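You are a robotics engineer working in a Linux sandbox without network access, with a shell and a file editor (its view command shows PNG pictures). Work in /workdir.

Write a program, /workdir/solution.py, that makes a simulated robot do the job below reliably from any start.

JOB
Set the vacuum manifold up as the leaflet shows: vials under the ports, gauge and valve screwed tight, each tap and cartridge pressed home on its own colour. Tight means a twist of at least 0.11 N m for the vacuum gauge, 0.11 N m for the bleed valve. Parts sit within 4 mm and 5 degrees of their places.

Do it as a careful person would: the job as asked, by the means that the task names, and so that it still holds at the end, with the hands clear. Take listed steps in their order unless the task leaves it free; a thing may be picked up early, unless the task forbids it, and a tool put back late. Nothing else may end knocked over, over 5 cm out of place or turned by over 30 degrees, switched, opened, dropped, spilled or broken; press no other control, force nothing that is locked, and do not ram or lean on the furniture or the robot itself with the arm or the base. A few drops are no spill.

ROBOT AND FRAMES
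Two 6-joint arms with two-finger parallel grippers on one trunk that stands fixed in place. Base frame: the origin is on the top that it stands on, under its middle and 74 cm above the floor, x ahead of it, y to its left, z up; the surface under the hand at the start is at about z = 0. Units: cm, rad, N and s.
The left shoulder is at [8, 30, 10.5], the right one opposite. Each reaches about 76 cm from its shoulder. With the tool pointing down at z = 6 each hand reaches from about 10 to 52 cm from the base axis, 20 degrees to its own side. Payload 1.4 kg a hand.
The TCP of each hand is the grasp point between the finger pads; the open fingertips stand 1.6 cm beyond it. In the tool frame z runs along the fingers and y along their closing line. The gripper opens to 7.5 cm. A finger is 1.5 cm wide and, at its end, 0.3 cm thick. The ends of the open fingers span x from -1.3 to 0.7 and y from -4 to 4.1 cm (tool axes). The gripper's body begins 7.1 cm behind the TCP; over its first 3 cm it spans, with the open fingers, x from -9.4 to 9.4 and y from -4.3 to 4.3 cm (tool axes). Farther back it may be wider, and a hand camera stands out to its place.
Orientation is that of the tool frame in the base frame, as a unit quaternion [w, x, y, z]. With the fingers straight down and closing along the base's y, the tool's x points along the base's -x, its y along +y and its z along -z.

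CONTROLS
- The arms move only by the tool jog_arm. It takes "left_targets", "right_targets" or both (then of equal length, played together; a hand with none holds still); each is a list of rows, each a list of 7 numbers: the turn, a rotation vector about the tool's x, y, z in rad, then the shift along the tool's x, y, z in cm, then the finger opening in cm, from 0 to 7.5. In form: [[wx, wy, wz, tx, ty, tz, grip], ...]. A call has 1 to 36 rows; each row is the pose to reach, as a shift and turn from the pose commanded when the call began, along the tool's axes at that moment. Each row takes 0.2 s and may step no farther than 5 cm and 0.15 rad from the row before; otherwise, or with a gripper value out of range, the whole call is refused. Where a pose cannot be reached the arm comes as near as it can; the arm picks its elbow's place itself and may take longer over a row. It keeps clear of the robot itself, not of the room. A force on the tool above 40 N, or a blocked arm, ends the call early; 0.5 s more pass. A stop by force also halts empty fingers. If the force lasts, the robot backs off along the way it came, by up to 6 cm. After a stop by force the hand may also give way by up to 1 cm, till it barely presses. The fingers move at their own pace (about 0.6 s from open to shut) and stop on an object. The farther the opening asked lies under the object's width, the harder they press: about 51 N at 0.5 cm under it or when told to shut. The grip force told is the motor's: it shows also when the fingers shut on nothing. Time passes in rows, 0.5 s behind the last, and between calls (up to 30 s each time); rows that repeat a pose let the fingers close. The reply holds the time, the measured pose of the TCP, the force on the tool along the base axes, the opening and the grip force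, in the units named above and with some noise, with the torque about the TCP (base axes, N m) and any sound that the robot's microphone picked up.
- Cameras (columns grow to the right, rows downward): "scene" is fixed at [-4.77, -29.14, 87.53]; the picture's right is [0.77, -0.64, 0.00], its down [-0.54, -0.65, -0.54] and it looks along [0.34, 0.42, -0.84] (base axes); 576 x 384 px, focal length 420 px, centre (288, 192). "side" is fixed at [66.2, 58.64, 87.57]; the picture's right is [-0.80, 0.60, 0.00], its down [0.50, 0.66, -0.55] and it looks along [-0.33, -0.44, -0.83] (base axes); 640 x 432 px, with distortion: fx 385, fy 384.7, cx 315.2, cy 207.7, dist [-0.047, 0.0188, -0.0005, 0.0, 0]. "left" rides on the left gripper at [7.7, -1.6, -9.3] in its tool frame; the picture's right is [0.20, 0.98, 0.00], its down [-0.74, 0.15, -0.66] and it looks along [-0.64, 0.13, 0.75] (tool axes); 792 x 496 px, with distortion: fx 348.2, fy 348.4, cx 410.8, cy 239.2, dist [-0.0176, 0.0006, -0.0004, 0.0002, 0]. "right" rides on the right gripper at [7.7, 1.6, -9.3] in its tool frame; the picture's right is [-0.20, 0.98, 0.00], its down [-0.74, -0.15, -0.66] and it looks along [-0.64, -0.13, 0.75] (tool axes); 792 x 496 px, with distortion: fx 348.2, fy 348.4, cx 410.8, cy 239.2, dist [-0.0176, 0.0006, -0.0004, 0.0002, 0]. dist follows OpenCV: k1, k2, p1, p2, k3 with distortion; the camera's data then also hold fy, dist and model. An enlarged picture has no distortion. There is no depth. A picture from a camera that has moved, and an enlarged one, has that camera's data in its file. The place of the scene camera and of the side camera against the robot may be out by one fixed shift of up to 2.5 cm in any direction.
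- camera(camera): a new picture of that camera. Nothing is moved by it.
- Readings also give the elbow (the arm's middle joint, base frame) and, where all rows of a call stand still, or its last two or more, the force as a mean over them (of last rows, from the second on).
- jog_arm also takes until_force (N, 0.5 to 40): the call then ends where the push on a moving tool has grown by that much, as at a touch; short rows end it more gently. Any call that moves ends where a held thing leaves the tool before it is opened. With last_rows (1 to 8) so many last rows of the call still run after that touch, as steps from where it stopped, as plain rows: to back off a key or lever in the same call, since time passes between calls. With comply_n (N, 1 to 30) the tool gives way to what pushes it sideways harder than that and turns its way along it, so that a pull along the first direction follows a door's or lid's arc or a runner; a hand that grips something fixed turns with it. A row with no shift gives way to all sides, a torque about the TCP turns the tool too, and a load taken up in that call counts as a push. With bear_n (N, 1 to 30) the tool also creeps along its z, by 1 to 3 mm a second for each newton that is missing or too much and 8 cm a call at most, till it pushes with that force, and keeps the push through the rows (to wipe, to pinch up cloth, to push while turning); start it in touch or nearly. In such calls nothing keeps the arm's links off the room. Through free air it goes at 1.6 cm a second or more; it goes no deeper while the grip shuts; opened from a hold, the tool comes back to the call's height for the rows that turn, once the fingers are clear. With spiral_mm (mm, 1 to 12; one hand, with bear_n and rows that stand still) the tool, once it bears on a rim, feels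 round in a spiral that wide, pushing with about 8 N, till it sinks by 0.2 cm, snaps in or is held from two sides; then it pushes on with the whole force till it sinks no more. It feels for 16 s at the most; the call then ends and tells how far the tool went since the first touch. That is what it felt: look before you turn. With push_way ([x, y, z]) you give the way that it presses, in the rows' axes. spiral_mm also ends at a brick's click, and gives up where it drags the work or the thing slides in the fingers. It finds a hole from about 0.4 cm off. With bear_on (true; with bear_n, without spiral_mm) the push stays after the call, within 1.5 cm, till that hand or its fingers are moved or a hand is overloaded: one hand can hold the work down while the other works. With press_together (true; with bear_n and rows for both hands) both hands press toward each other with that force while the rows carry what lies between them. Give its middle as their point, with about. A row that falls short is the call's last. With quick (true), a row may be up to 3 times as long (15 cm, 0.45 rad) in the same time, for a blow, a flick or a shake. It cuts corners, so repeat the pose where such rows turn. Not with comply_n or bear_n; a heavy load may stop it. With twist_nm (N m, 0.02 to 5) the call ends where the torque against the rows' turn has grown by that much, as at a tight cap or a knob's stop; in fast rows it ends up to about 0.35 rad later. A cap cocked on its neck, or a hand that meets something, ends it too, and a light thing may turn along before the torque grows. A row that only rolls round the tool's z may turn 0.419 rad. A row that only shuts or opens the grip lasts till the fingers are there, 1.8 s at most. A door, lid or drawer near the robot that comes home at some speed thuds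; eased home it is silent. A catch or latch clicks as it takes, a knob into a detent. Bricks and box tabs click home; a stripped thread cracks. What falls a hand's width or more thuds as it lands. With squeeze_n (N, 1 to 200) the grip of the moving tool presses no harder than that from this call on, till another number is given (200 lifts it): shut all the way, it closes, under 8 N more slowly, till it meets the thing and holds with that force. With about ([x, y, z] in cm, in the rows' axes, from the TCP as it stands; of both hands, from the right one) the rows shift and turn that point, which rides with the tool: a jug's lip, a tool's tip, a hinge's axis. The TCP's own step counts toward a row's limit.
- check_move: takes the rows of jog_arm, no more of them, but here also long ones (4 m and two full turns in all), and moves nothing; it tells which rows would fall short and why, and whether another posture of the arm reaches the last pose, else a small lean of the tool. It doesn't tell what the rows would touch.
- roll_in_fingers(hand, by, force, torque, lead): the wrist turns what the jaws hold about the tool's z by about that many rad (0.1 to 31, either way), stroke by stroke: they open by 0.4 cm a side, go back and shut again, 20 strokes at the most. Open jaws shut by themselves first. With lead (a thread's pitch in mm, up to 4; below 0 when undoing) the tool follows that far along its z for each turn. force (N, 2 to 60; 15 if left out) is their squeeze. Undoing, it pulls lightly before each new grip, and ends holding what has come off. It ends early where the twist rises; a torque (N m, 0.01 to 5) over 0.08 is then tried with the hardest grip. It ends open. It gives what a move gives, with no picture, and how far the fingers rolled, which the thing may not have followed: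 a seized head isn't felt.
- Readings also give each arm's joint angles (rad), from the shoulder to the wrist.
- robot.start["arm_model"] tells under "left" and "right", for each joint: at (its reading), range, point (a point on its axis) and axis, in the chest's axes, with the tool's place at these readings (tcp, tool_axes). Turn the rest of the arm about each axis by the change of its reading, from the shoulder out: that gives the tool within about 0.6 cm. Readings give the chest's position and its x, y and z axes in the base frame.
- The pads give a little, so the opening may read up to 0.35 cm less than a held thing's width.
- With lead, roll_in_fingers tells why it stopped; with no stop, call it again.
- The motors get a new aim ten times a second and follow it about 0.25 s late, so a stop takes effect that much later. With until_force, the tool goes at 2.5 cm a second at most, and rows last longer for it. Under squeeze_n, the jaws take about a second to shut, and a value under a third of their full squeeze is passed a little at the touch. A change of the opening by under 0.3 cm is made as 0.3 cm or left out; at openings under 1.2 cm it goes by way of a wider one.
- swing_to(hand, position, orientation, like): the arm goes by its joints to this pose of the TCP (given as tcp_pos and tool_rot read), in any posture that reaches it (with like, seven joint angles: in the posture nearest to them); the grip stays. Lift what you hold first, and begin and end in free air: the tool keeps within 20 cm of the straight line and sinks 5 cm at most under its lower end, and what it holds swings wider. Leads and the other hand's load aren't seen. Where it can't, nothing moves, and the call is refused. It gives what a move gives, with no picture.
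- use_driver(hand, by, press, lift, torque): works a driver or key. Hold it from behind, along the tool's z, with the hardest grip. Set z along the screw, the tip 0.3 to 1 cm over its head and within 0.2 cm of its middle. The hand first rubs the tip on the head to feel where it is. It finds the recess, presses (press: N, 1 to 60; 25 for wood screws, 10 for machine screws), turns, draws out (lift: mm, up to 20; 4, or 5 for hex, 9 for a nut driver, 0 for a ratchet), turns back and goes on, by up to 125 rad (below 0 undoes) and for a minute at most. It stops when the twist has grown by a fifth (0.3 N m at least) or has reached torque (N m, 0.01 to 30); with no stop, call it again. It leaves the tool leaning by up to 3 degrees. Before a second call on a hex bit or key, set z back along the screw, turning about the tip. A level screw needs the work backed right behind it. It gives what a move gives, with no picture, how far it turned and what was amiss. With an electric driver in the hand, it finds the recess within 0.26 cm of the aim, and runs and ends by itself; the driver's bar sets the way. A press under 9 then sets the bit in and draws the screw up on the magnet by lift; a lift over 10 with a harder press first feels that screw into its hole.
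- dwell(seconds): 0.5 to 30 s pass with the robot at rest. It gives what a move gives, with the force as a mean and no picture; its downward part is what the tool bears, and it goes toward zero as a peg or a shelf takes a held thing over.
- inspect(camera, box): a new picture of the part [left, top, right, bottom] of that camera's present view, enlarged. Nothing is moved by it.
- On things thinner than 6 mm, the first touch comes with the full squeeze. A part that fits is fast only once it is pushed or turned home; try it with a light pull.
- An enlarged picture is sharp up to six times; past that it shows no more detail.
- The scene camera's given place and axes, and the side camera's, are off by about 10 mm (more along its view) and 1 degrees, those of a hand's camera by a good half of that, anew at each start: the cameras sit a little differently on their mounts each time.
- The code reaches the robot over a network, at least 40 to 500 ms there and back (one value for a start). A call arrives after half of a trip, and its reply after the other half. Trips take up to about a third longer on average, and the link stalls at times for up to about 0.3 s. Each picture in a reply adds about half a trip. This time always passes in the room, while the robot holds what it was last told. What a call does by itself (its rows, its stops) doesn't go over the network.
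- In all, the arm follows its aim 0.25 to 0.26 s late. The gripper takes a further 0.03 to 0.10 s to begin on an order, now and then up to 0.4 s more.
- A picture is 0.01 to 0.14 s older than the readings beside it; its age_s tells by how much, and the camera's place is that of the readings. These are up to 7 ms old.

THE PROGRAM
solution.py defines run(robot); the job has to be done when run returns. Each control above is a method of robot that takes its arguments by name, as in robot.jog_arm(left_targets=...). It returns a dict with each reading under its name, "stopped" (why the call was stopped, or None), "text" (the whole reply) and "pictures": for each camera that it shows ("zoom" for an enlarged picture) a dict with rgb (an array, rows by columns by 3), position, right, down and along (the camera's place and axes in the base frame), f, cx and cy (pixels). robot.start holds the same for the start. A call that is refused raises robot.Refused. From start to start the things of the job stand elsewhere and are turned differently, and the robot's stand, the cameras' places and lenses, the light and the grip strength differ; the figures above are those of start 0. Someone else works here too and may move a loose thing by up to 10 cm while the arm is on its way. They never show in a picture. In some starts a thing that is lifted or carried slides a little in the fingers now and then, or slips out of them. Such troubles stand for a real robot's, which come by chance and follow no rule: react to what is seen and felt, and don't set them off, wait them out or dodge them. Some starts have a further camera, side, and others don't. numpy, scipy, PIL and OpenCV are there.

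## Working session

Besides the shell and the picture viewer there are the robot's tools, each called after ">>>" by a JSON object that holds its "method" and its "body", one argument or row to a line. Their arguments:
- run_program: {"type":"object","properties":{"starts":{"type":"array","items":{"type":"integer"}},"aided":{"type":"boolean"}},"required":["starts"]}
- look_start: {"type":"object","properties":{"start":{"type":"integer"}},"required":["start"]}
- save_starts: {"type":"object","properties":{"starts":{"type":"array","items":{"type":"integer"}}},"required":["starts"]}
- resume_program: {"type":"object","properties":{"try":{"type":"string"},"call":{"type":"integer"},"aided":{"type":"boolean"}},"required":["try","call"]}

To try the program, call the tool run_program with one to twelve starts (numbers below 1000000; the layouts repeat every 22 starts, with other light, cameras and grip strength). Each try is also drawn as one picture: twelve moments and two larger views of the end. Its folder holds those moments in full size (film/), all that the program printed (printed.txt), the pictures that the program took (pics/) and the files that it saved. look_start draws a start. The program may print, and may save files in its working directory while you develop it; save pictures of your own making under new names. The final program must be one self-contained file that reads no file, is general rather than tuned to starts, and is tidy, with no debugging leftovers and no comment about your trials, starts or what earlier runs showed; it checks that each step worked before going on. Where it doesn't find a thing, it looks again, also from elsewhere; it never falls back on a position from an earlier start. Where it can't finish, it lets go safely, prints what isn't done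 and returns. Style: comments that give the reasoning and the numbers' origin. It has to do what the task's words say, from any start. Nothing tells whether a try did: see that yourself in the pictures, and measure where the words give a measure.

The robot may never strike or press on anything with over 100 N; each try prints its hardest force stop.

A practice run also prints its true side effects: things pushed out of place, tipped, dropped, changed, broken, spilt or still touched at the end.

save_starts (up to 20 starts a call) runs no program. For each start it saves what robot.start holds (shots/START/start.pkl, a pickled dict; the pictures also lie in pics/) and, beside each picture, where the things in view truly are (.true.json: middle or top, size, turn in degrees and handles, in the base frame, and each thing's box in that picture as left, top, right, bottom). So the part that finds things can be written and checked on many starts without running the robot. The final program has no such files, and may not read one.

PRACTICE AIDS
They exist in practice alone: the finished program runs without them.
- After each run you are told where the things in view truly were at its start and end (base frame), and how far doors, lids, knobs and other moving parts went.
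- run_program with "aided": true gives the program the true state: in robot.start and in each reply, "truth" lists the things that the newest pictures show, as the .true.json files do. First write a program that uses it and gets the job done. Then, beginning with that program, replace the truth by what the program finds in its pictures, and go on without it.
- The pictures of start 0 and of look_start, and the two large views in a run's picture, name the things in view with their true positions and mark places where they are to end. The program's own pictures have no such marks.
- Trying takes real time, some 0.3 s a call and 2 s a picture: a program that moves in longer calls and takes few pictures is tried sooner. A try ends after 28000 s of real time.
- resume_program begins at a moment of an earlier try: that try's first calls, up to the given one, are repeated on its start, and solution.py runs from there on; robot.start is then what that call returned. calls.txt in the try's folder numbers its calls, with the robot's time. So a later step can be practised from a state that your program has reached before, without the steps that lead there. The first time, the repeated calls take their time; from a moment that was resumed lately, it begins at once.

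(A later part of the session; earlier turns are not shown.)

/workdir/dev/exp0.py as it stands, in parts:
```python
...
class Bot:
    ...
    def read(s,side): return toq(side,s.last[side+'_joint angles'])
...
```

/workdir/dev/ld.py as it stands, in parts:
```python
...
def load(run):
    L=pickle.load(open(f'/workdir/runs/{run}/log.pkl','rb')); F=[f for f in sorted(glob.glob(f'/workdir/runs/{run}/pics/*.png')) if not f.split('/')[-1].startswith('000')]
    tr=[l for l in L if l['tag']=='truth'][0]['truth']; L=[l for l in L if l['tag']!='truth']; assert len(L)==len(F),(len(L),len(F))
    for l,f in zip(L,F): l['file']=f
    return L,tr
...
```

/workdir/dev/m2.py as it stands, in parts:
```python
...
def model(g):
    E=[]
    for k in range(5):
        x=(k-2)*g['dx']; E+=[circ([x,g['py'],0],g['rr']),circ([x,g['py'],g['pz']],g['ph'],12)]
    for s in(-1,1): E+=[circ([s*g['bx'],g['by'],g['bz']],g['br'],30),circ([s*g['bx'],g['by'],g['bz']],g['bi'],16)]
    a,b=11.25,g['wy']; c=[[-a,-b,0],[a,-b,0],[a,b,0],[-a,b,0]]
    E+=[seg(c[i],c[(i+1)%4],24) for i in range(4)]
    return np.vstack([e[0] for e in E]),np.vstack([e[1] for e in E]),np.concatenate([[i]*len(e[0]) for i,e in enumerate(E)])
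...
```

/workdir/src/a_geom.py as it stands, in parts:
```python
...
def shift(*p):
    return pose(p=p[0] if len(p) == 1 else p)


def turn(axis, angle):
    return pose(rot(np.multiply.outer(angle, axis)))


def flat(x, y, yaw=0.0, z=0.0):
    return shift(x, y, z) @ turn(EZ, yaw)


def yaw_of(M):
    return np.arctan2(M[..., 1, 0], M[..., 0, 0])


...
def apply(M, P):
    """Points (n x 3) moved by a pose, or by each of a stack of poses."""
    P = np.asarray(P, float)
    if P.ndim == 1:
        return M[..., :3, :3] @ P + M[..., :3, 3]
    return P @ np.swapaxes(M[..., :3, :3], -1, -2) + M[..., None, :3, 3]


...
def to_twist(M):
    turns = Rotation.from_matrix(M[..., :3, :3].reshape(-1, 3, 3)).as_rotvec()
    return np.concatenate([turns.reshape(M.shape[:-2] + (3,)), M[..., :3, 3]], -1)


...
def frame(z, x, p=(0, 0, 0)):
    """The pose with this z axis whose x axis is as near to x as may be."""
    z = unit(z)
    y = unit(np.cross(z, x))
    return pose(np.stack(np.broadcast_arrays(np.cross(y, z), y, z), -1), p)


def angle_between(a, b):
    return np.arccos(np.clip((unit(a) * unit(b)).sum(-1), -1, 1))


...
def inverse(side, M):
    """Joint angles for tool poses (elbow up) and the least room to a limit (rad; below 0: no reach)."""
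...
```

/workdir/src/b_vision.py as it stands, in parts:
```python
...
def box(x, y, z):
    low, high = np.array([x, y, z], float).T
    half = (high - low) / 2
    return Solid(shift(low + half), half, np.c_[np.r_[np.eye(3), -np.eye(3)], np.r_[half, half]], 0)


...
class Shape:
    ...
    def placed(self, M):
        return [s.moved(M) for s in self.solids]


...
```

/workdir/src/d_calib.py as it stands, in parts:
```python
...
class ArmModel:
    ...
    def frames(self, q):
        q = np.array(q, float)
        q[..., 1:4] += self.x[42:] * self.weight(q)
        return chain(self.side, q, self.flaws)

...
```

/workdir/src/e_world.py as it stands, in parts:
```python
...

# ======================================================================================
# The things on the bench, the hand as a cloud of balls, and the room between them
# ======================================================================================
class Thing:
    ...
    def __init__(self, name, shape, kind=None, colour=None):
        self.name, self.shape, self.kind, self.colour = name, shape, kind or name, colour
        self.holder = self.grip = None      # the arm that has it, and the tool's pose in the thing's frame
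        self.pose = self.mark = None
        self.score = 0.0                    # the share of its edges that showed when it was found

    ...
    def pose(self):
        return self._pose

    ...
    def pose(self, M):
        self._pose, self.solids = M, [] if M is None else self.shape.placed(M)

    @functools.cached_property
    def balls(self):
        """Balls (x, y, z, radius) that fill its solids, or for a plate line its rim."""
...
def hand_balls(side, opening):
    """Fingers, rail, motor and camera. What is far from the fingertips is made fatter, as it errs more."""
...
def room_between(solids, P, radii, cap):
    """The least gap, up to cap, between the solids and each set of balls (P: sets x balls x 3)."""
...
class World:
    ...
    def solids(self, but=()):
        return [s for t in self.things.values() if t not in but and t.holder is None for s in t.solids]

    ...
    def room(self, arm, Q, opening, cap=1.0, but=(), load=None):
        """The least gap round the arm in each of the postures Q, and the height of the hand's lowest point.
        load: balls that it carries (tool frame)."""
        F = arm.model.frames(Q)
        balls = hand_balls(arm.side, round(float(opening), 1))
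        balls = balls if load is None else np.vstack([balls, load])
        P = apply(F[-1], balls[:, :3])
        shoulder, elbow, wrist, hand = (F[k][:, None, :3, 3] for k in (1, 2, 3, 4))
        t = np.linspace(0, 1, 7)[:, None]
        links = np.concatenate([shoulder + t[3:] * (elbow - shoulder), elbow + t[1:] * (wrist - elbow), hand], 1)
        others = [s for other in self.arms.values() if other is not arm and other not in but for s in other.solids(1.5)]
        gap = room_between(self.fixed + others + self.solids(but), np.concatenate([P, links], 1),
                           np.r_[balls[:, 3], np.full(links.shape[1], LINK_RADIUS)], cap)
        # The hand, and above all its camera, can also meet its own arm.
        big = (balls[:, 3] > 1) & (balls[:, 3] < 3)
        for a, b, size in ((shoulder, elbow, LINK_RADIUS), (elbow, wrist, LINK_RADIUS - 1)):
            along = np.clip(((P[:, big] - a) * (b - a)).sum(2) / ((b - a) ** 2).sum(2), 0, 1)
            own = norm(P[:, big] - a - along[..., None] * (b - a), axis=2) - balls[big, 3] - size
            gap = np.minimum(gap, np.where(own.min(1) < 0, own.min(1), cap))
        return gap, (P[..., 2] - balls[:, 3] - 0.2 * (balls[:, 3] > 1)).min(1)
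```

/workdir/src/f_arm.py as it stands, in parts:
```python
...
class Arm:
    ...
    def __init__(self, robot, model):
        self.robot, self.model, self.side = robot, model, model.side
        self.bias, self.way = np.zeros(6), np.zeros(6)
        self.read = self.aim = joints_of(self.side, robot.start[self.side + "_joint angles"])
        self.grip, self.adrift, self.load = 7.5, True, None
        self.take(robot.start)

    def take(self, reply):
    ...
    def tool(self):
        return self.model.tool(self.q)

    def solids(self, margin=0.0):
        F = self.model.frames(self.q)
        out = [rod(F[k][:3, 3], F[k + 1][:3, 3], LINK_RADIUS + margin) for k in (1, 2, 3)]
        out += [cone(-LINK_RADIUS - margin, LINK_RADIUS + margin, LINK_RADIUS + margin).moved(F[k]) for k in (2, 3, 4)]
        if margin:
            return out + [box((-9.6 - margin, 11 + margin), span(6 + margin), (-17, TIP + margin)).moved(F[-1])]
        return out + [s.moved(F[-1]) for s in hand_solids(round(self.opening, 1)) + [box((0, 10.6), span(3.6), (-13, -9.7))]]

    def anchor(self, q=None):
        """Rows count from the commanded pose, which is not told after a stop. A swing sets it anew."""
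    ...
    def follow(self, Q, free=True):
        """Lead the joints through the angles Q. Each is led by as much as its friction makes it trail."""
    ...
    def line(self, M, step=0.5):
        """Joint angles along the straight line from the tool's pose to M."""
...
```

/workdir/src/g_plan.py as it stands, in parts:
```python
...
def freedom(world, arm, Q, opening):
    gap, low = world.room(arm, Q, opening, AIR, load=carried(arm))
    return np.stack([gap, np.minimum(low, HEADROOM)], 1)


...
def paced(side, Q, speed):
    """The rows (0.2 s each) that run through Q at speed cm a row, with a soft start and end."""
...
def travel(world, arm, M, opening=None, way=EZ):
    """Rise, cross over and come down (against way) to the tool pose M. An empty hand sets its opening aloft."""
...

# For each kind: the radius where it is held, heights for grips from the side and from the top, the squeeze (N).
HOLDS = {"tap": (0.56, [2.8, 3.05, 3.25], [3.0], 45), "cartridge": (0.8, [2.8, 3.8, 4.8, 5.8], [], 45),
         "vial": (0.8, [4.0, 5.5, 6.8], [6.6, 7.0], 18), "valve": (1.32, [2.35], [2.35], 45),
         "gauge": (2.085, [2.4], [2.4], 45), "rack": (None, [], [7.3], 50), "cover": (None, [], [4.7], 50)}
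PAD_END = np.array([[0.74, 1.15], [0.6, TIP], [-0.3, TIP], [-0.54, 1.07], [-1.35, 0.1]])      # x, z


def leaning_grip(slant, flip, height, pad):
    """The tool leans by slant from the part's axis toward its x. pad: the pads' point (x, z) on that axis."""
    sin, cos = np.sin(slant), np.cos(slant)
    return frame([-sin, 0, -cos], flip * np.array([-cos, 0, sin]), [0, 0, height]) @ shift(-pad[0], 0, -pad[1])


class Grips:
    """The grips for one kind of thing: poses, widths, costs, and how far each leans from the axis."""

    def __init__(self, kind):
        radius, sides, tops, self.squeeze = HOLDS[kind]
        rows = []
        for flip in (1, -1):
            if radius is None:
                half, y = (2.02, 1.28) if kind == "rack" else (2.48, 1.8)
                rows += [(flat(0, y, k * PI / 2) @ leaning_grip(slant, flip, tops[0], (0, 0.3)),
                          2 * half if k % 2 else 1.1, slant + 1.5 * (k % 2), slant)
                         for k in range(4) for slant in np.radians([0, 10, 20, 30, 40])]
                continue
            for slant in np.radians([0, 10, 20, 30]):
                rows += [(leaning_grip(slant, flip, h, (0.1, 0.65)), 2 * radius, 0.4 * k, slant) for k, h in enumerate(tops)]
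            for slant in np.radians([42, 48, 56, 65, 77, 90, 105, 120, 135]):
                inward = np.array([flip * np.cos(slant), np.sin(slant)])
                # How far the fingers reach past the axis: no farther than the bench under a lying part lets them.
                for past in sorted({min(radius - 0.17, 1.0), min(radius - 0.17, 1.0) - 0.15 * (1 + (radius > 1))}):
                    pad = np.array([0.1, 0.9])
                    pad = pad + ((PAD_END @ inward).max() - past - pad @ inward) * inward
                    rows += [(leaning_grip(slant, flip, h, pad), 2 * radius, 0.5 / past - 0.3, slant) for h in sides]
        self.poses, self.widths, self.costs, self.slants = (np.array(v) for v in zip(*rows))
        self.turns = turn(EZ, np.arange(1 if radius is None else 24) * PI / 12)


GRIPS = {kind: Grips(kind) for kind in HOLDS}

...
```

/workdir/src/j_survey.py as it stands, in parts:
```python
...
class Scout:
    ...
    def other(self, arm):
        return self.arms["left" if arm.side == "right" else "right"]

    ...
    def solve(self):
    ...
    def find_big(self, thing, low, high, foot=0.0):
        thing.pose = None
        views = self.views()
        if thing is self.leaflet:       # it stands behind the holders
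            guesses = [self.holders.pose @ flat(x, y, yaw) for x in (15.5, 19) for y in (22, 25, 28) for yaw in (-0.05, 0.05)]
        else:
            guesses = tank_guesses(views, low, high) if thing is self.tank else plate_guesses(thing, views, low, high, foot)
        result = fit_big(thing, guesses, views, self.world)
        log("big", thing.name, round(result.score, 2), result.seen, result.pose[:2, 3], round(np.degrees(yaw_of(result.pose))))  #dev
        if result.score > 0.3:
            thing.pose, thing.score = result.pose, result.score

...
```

View /workdir/v/a.png

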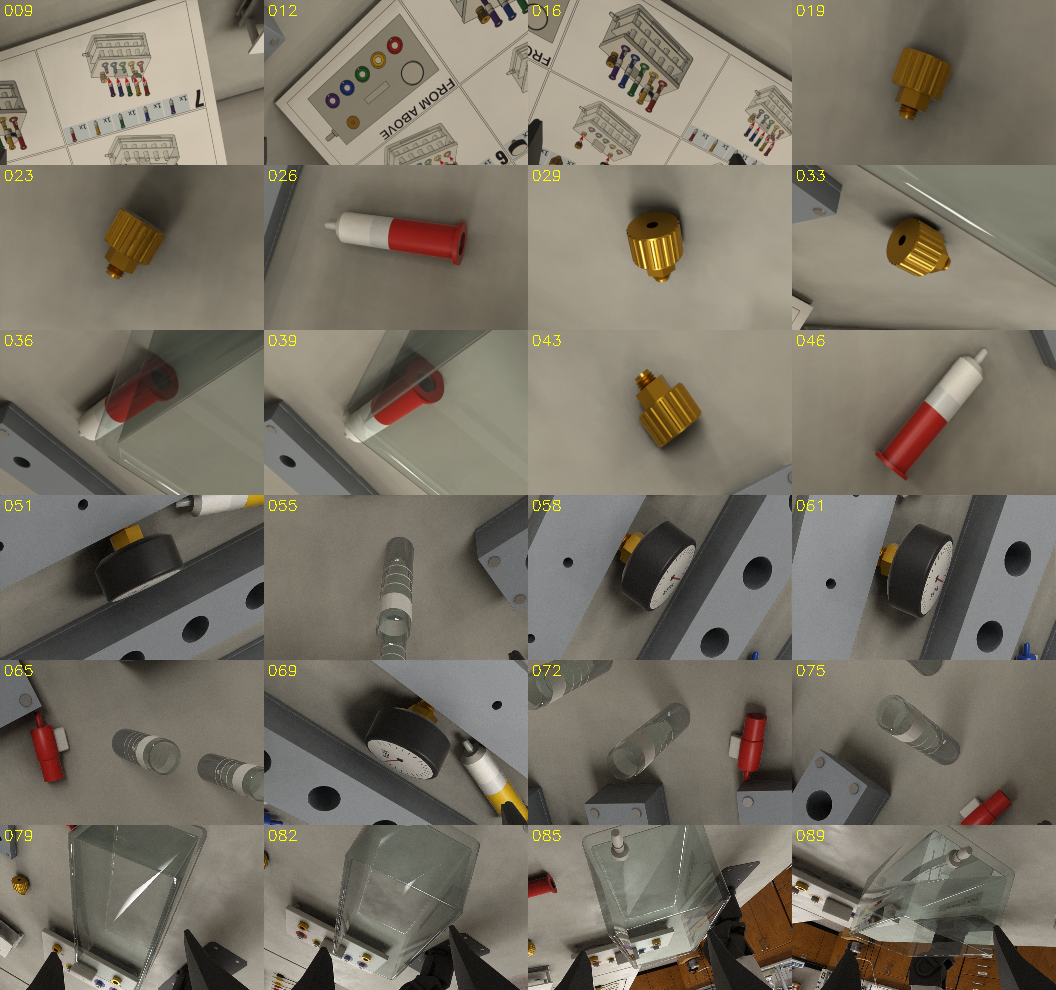

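View /workdir/runs/007_start0/pics/016_zoom.png

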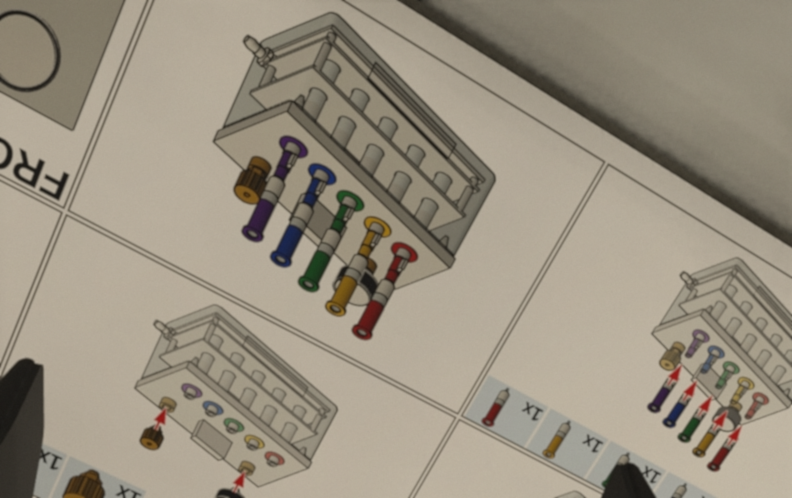

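```bash
cd /workdir; python - <<'E'
s=open('src/g_plan.py').read()
a=s.index("# For each kind: the radius where")
s=s[:a]+'''# For each kind: the radius where it is held, heights for grips from the side and from the top, the squeeze (N).
# The deeper grips from the top are there because an upright hand reaches only 15 to 17 cm high.
HOLDS = {"tap": (0.56, [2.8, 3.05, 3.25], [2.9, 1.9], 45), "cartridge": (0.8, [2.8, 3.8, 4.8, 5.8], [], 45),
         "vial": (0.8, [4.0, 5.5, 6.8], [6.7, 5.9], 18), "valve": (1.32, [2.35], [2.1, 1.0], 45),
         "gauge": (2.085, [2.4], [2.1, 1.0], 45), "rack": (None, [], [7.2, 5.9], 50), "cover": (None, [], [4.5], 50)}
PAD_END = np.array([[0.74, 1.15], [0.6, TIP], [-0.3, TIP], [-0.54, 1.07], [-1.35, 0.1]])      # x, z


def leaning_grip(slant, flip, height, pad):
    """The tool leans by slant from the part's axis toward its x. pad: the pads' point (x, z) on that axis."""
    sin, cos = np.sin(slant), np.cos(slant)
    return frame([-sin, 0, -cos], flip * np.array([-cos, 0, sin]), [0, 0, height]) @ shift(-pad[0], 0, -pad[1])


class Grips:
    """Some grips, each with its pose, the width between the jaws, its cost and how far it leans from the axis."""

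    def __init__(self, rows, is_round):
        self.poses, self.widths, self.costs, self.slants = (np.array(v) for v in zip(*rows))
        self.turns = turn(EZ, np.arange(24 if is_round else 1) * PI / 12)


def grips_for(kind):
    radius, sides, tops, _ = HOLDS[kind]
    rows = []
    for flip in (1, -1):
        if radius is None:
            half, y = (2.02, 1.28) if kind == "rack" else (2.48, 1.8)
            rows += [(flat(0, y, k * PI / 2) @ leaning_grip(slant, flip, h, (0, 0.3)),
                      2 * half if k % 2 else 1.1, slant + 1.5 * (k % 2), slant)
                     for k in range(4) for slant in np.radians([0, 10, 20, 30, 40]) for h in tops]
            continue
        for slant in np.radians([0, 10, 20, 30]):
            # A deep grip that leans meets the axis farther up the pads, at the part's top.
            rows += [(leaning_grip(slant, flip, tops[0], (0.1 - 0.35 * depth, 0.65 - depth)), 2 * radius, 0.2 * depth, slant)
                     for depth in tops[0] - np.array(tops)] if tops else []
        for slant in np.radians([42, 48, 56, 65, 77, 90, 105, 120, 135]):
            inward = np.array([flip * np.cos(slant), np.sin(slant)])
            # How far the fingers reach past the axis: no farther than the bench under a lying part lets them.
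            for past in sorted({min(radius - 0.17, 1.0), min(radius - 0.17, 1.0) - 0.15 * (1 + (radius > 1))}):
                pad = np.array([0.1, 0.9])
                pad = pad + ((PAD_END @ inward).max() - past - pad @ inward) * inward
                rows += [(leaning_grip(slant, flip, h, pad), 2 * radius, 0.5 / past - 0.3, slant) for h in sides]
    return Grips(rows, radius is not None)


GRIPS = {kind: grips_for(kind) for kind in HOLDS}


def present_grip(thing):
    """The grip that a thing is held in, turned about its axis so that it compares with those of GRIPS."""
    M, is_round = thing.grip, thing.kind not in ("rack", "cover")
    M = turn(EZ, np.arctan2(M[0, 1], M[1, 1]) * is_round) @ M
    return Grips([(M, thing.width, 0, angle_between(M[:3, 2], -EZ))], is_round)


class Options:
    """For each grip of a thing at M: the cost of its best side, with the tool's pose and the opening for it.

    The arm must reach there and lift higher. A hand that takes the thing has the thing in its way too.
    """

    def __init__(self, world, arm, thing, M, taking, lift, wanted=True, but=(), extra=None):
        grips = present_grip(thing) if thing.holder is arm and not taking else GRIPS[thing.kind]
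        count = len(grips.poses)
        self.cost, self.tool, self.opening = np.full(count, np.inf), np.zeros((count, 4, 4)), np.zeros(count)
        style, side = (k.ravel() for k in np.meshgrid(np.flatnonzero(np.ones(count) * wanted), np.arange(len(grips.turns))))
        level = np.arctan2(M[2, 1], M[2, 0]) if len(grips.turns) > 1 else 0     # a lying part's side that is up
        local = turn(EZ, level) @ grips.turns[side] @ grips.poses[style]
        tools = M @ local
        lean = np.abs(tools[:, 2, 1])       # of the closing line: jaws that lean press a lying part aside
        keep = (tools[:, 2, 2] < 0.05) & (lean < 0.45) & (inverse(arm.side, tools)[1] > -0.1)
        style, local, tools, lean = style[keep], local[keep], tools[keep], lean[keep]
        if not len(style):
            return
        Q, reach = arm.model.solve(tools, 2)
        reach = np.minimum(reach, arm.model.solve(shift(0, 0, lift) @ tools, 1)[1] + 0.03)
        cost = np.where(reach > 0.06, 0.12 / np.clip(reach, 0.06, 0.4) + 4 * lean, np.inf)
        cost += 0 if extra is None else extra(tools, Q)
        for side, M in thing.failed:        # what has gone wrong once is not tried in just the same way
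            cost += 2 * (side == arm.side) * (norm(to_twist(inv(M) @ tools) * [8, 8, 8, 1, 1, 1], axis=1) < 2.5)
        width, gap, opening = grips.widths[style], np.full(len(style), -1.0), np.zeros(len(style))
        own = thing.solids if taking else []
        for w in np.unique(width):
            k = np.flatnonzero(np.isfinite(cost) & (width == w))
            balls = hand_balls(arm.side, round(w, 1))
            k = k[(apply(tools[k], balls[:, :3])[..., 2] - balls[:, 3]).min(1) > 0.05]
            if taking and len(k):       # the shut jaws must bear on nothing but the part's waist
                k = k[room_between(thing.shape.solids, apply(local[k], balls[:, :3]), balls[:, 3], 0.1) > -0.1]
            for spare in (0.25, 0.5, 0.9) if taking else (0.45,):
                if not len(k):
                    break
                now, low = world.room(arm, Q[k], w + 2 * spare, 0.9, [thing, *but, *world.arms.values()])
                balls = hand_balls(arm.side, round(w + 2 * spare, 1))
                now = np.minimum(now, room_between(own, apply(local[k], balls[:, :3]), balls[:, 3], 0.9))
                better = (now > gap[k]) & (low > 0.06)
                gap[k[better]], opening[k[better]] = now[better], w + 2 * spare
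                k = k[better & (now > spare - 0.1)]
        cost += np.where(gap > 0.06, 0.4 / (np.abs(gap) + 0.04), np.inf)
        for k in np.argsort(-cost):
            self.cost[style[k]], self.tool[style[k]], self.opening[style[k]] = cost[k], tools[k], opening[k]
'''
s=s.replace("own = thing.solids if taking else []","own = thing.shape.solids if taking else []")
s=s.replace("for side, M in thing.failed: ","for hand, tried in thing.failed: ").replace("cost += 2 * (side == arm.side) * (norm(to_twist(inv(M) @ tools)","cost += 2 * (hand == arm.side) * (norm(to_twist(inv(tried) @ tools)")
s=s.replace('''# ======================================================================================
# Grips.''','''def glide(world, arm, M, speed=2.0):
    """Go straight to a tool pose near by if that way is no tighter than its ends, else travel there."""
    if arm.adrift:
        arm.anchor()
    Q = arm.line(M, 0.7)
    gap, low = freedom(world, arm, np.vstack([arm.q, Q]), arm.grip).T
    if gap.min() < min(gap[0], gap[-1], 0.6) - 0.1 or low.min() < min(low[0], low[-1]) - 0.3 or len(Q) > 30 \\
            or np.abs(np.diff(np.vstack([arm.q, Q]), axis=0)).max() > 0.25:
        return travel(world, arm, M)
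    arm.follow(paced(arm.side, np.vstack([arm.q, Q]), speed))


# ======================================================================================
# Grips.''')
open('src/g_plan.py','w').write(s)

s=open('src/e_world.py').read()
s=s.replace('''        self.pose = self.mark = None
''','''        self.width = 0.0                    # between the jaws that hold it
        self.pose = self.mark = None
        self.failed = []                    # hands and tool poses with which a try went wrong
''')
s=s.replace('''        self._pose, self.solids = M, [] if M is None else self.shape.placed(M)
''','''        self._pose, self.solids = M, [] if M is None else self.shape.placed(M)
        if M is not None:
            self.last_seen = M[:3, 3]
''')
s=s.replace('''        others = [s for other in self.arms.values() if other is not arm and other not in but for s in other.solids(1.5)]
''','''        others = [s for other in self.arms.values() if other is not arm and other not in but
                  for q in (other.q, *other.planned) for s in other.solids(1.5, q)]
''')
open('src/e_world.py','w').write(s)

s=open('src/f_arm.py').read()
s=s.replace('''        self.grip, self.adrift, self.load = 7.5, True, None
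''','''        self.grip, self.adrift, self.load = 7.5, True, None
        self.planned = []                   # postures that the other arm is to keep clear of
''')
s=s.replace('''    def solids(self, margin=0.0):
        F = self.model.frames(self.q)
''','''    def solids(self, margin=0.0, q=None):
        F = self.model.frames(self.q if q is None else q)
''')
s=s.replace('''        if margin:
            return out + [box(''','''        if margin:
            if self.load is not None:
                out += self.load.shape.placed(F[-1] @ inv(self.load.grip))
            return out + [box(''')
open('src/f_arm.py','w').write(s)

s=open('src/j_survey.py').read()
s=s.replace('''result.seen, result.pose[:2, 3], round(np.degrees(yaw_of(result.pose))))  #dev''','''result.seen, result.pose is not None and (result.pose[:2, 3], round(np.degrees(yaw_of(result.pose)))))  #dev''')
open('src/j_survey.py','w').write(s)

s=open('dev/harness.py').read()
s+='''
def trace(tag,picture,*items):
    if 'runs' in os.getcwd():
        with open('trace.pkl','ab') as f: pickle.dump((STATE['calls'],tag,picture.__getstate__()|dict(robot=None),[(t.name,M) for t,M in items]),f)
def truth(name):
    for t in STATE.get('truth',()):
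        if all(w in t.get('name','') for w in name.split() if not w.isdigit()): yield {k:v for k,v in t.items() if k not in('box','size','handles')}
def tw(v): return np.r_[np.degrees(v[:3]).round(1),v[3:].round(2)]
def said(arm):
    import re
    return re.sub(r'\\b(left|right)_[a-z_ ]+: *(\\[[^\\]]*\\]|[-\\d.]+)|chest \\w+: *\\[.*\\]|clock: [\\d.]+|\\s+',' ',arm.reply.get('text','')).replace('  ','').strip()
'''
open('dev/harness.py','w').write(s)
E
head -c 1500 shots/0/pics/000_side.true.json; python - <<'E'
import pickle,glob
for f in glob.glob('/workdir/runs/00[45]_*/rec.pkl')[:1]+glob.glob('/workdir/runs/007_start0/rec.pkl'):
    r=pickle.load(open(f,'rb')); print(type(r),len(r)); 
    for x in r[2:3]: print(x)
E
```

```text
{"time_s": 0.0, "things": [{"name": "manifold tank", "centre": [22.6, 18.2, 5.0], "size": [25.1, 11.5, 10.0], "yaw": -78.0, "tilt": 0, "foot_top_z": [0.0, 10.0], "box": [340, 176, 411, 247]}, {"name": "manifold tube rack", "centre": [54.7, 51.1, 4.4], "size": [20.7, 9.7, 8.8], "yaw": 161.0, "tilt": 0, "foot_top_z": [0.0, 8.8], "box": [283, 346, 400, 434]}, {"name": "manifold cover", "centre": [24.9, 43.5, 3.1], "size": [22.5, 11.5, 6.2], "yaw": -174.0, "tilt": 0, "foot_top_z": [0.0, 6.2], "box": [367, 232, 466, 328]}, {"name": "collection vial", "centre": [35.9, -21.9, 3.8], "size": [1.6, 1.6, 7.5], "yaw": 60.0, "tilt": 0, "foot_top_z": [0.0, 7.5], "box": [228, 126, 237, 145]}, {"name": "collection vial", "centre": [20.4, 0.2, 3.8], "size": [1.6, 1.6, 7.5], "yaw": 103.0, "tilt": 0, "foot_top_z": [0.0, 7.5], "box": [317, 145, 323, 165]}, {"name": "collection vial", "centre": [39.9, -25.4, 3.8], "size": [1.6, 1.6, 7.5], "yaw": 139.0, "tilt": 0, "foot_top_z": [0.0, 7.5], "box": [210, 124, 220, 144]}, {"name": "collection vial", "centre": [17.1,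 -7.3, 3.8], "size": [1.6, 1.6, 7.5], "yaw": -107.0, "tilt": 0, "foot_top_z": [0.0, 7.5], "box": [309, 125, 315, 145]}, {"name": "collection vial", "centre": [62.6, -11.8, 3.8], "size": [1.6, 1.6, 7.5], "yaw": -118.0, "tilt": 0, "foot_top_z": [0.0, 7.5], "box": [157, 192, 173, 211]}, {"name": "red manifold tap", "centre": [32.1, -20.0, 0.5], "size": [1.2, 1.9, 3.6], "yaw": -14.0, "tilt": 90, "foot_top_z": [-0.4, 1.4], "box": [245, 135, 253<class 'list'> 0
```

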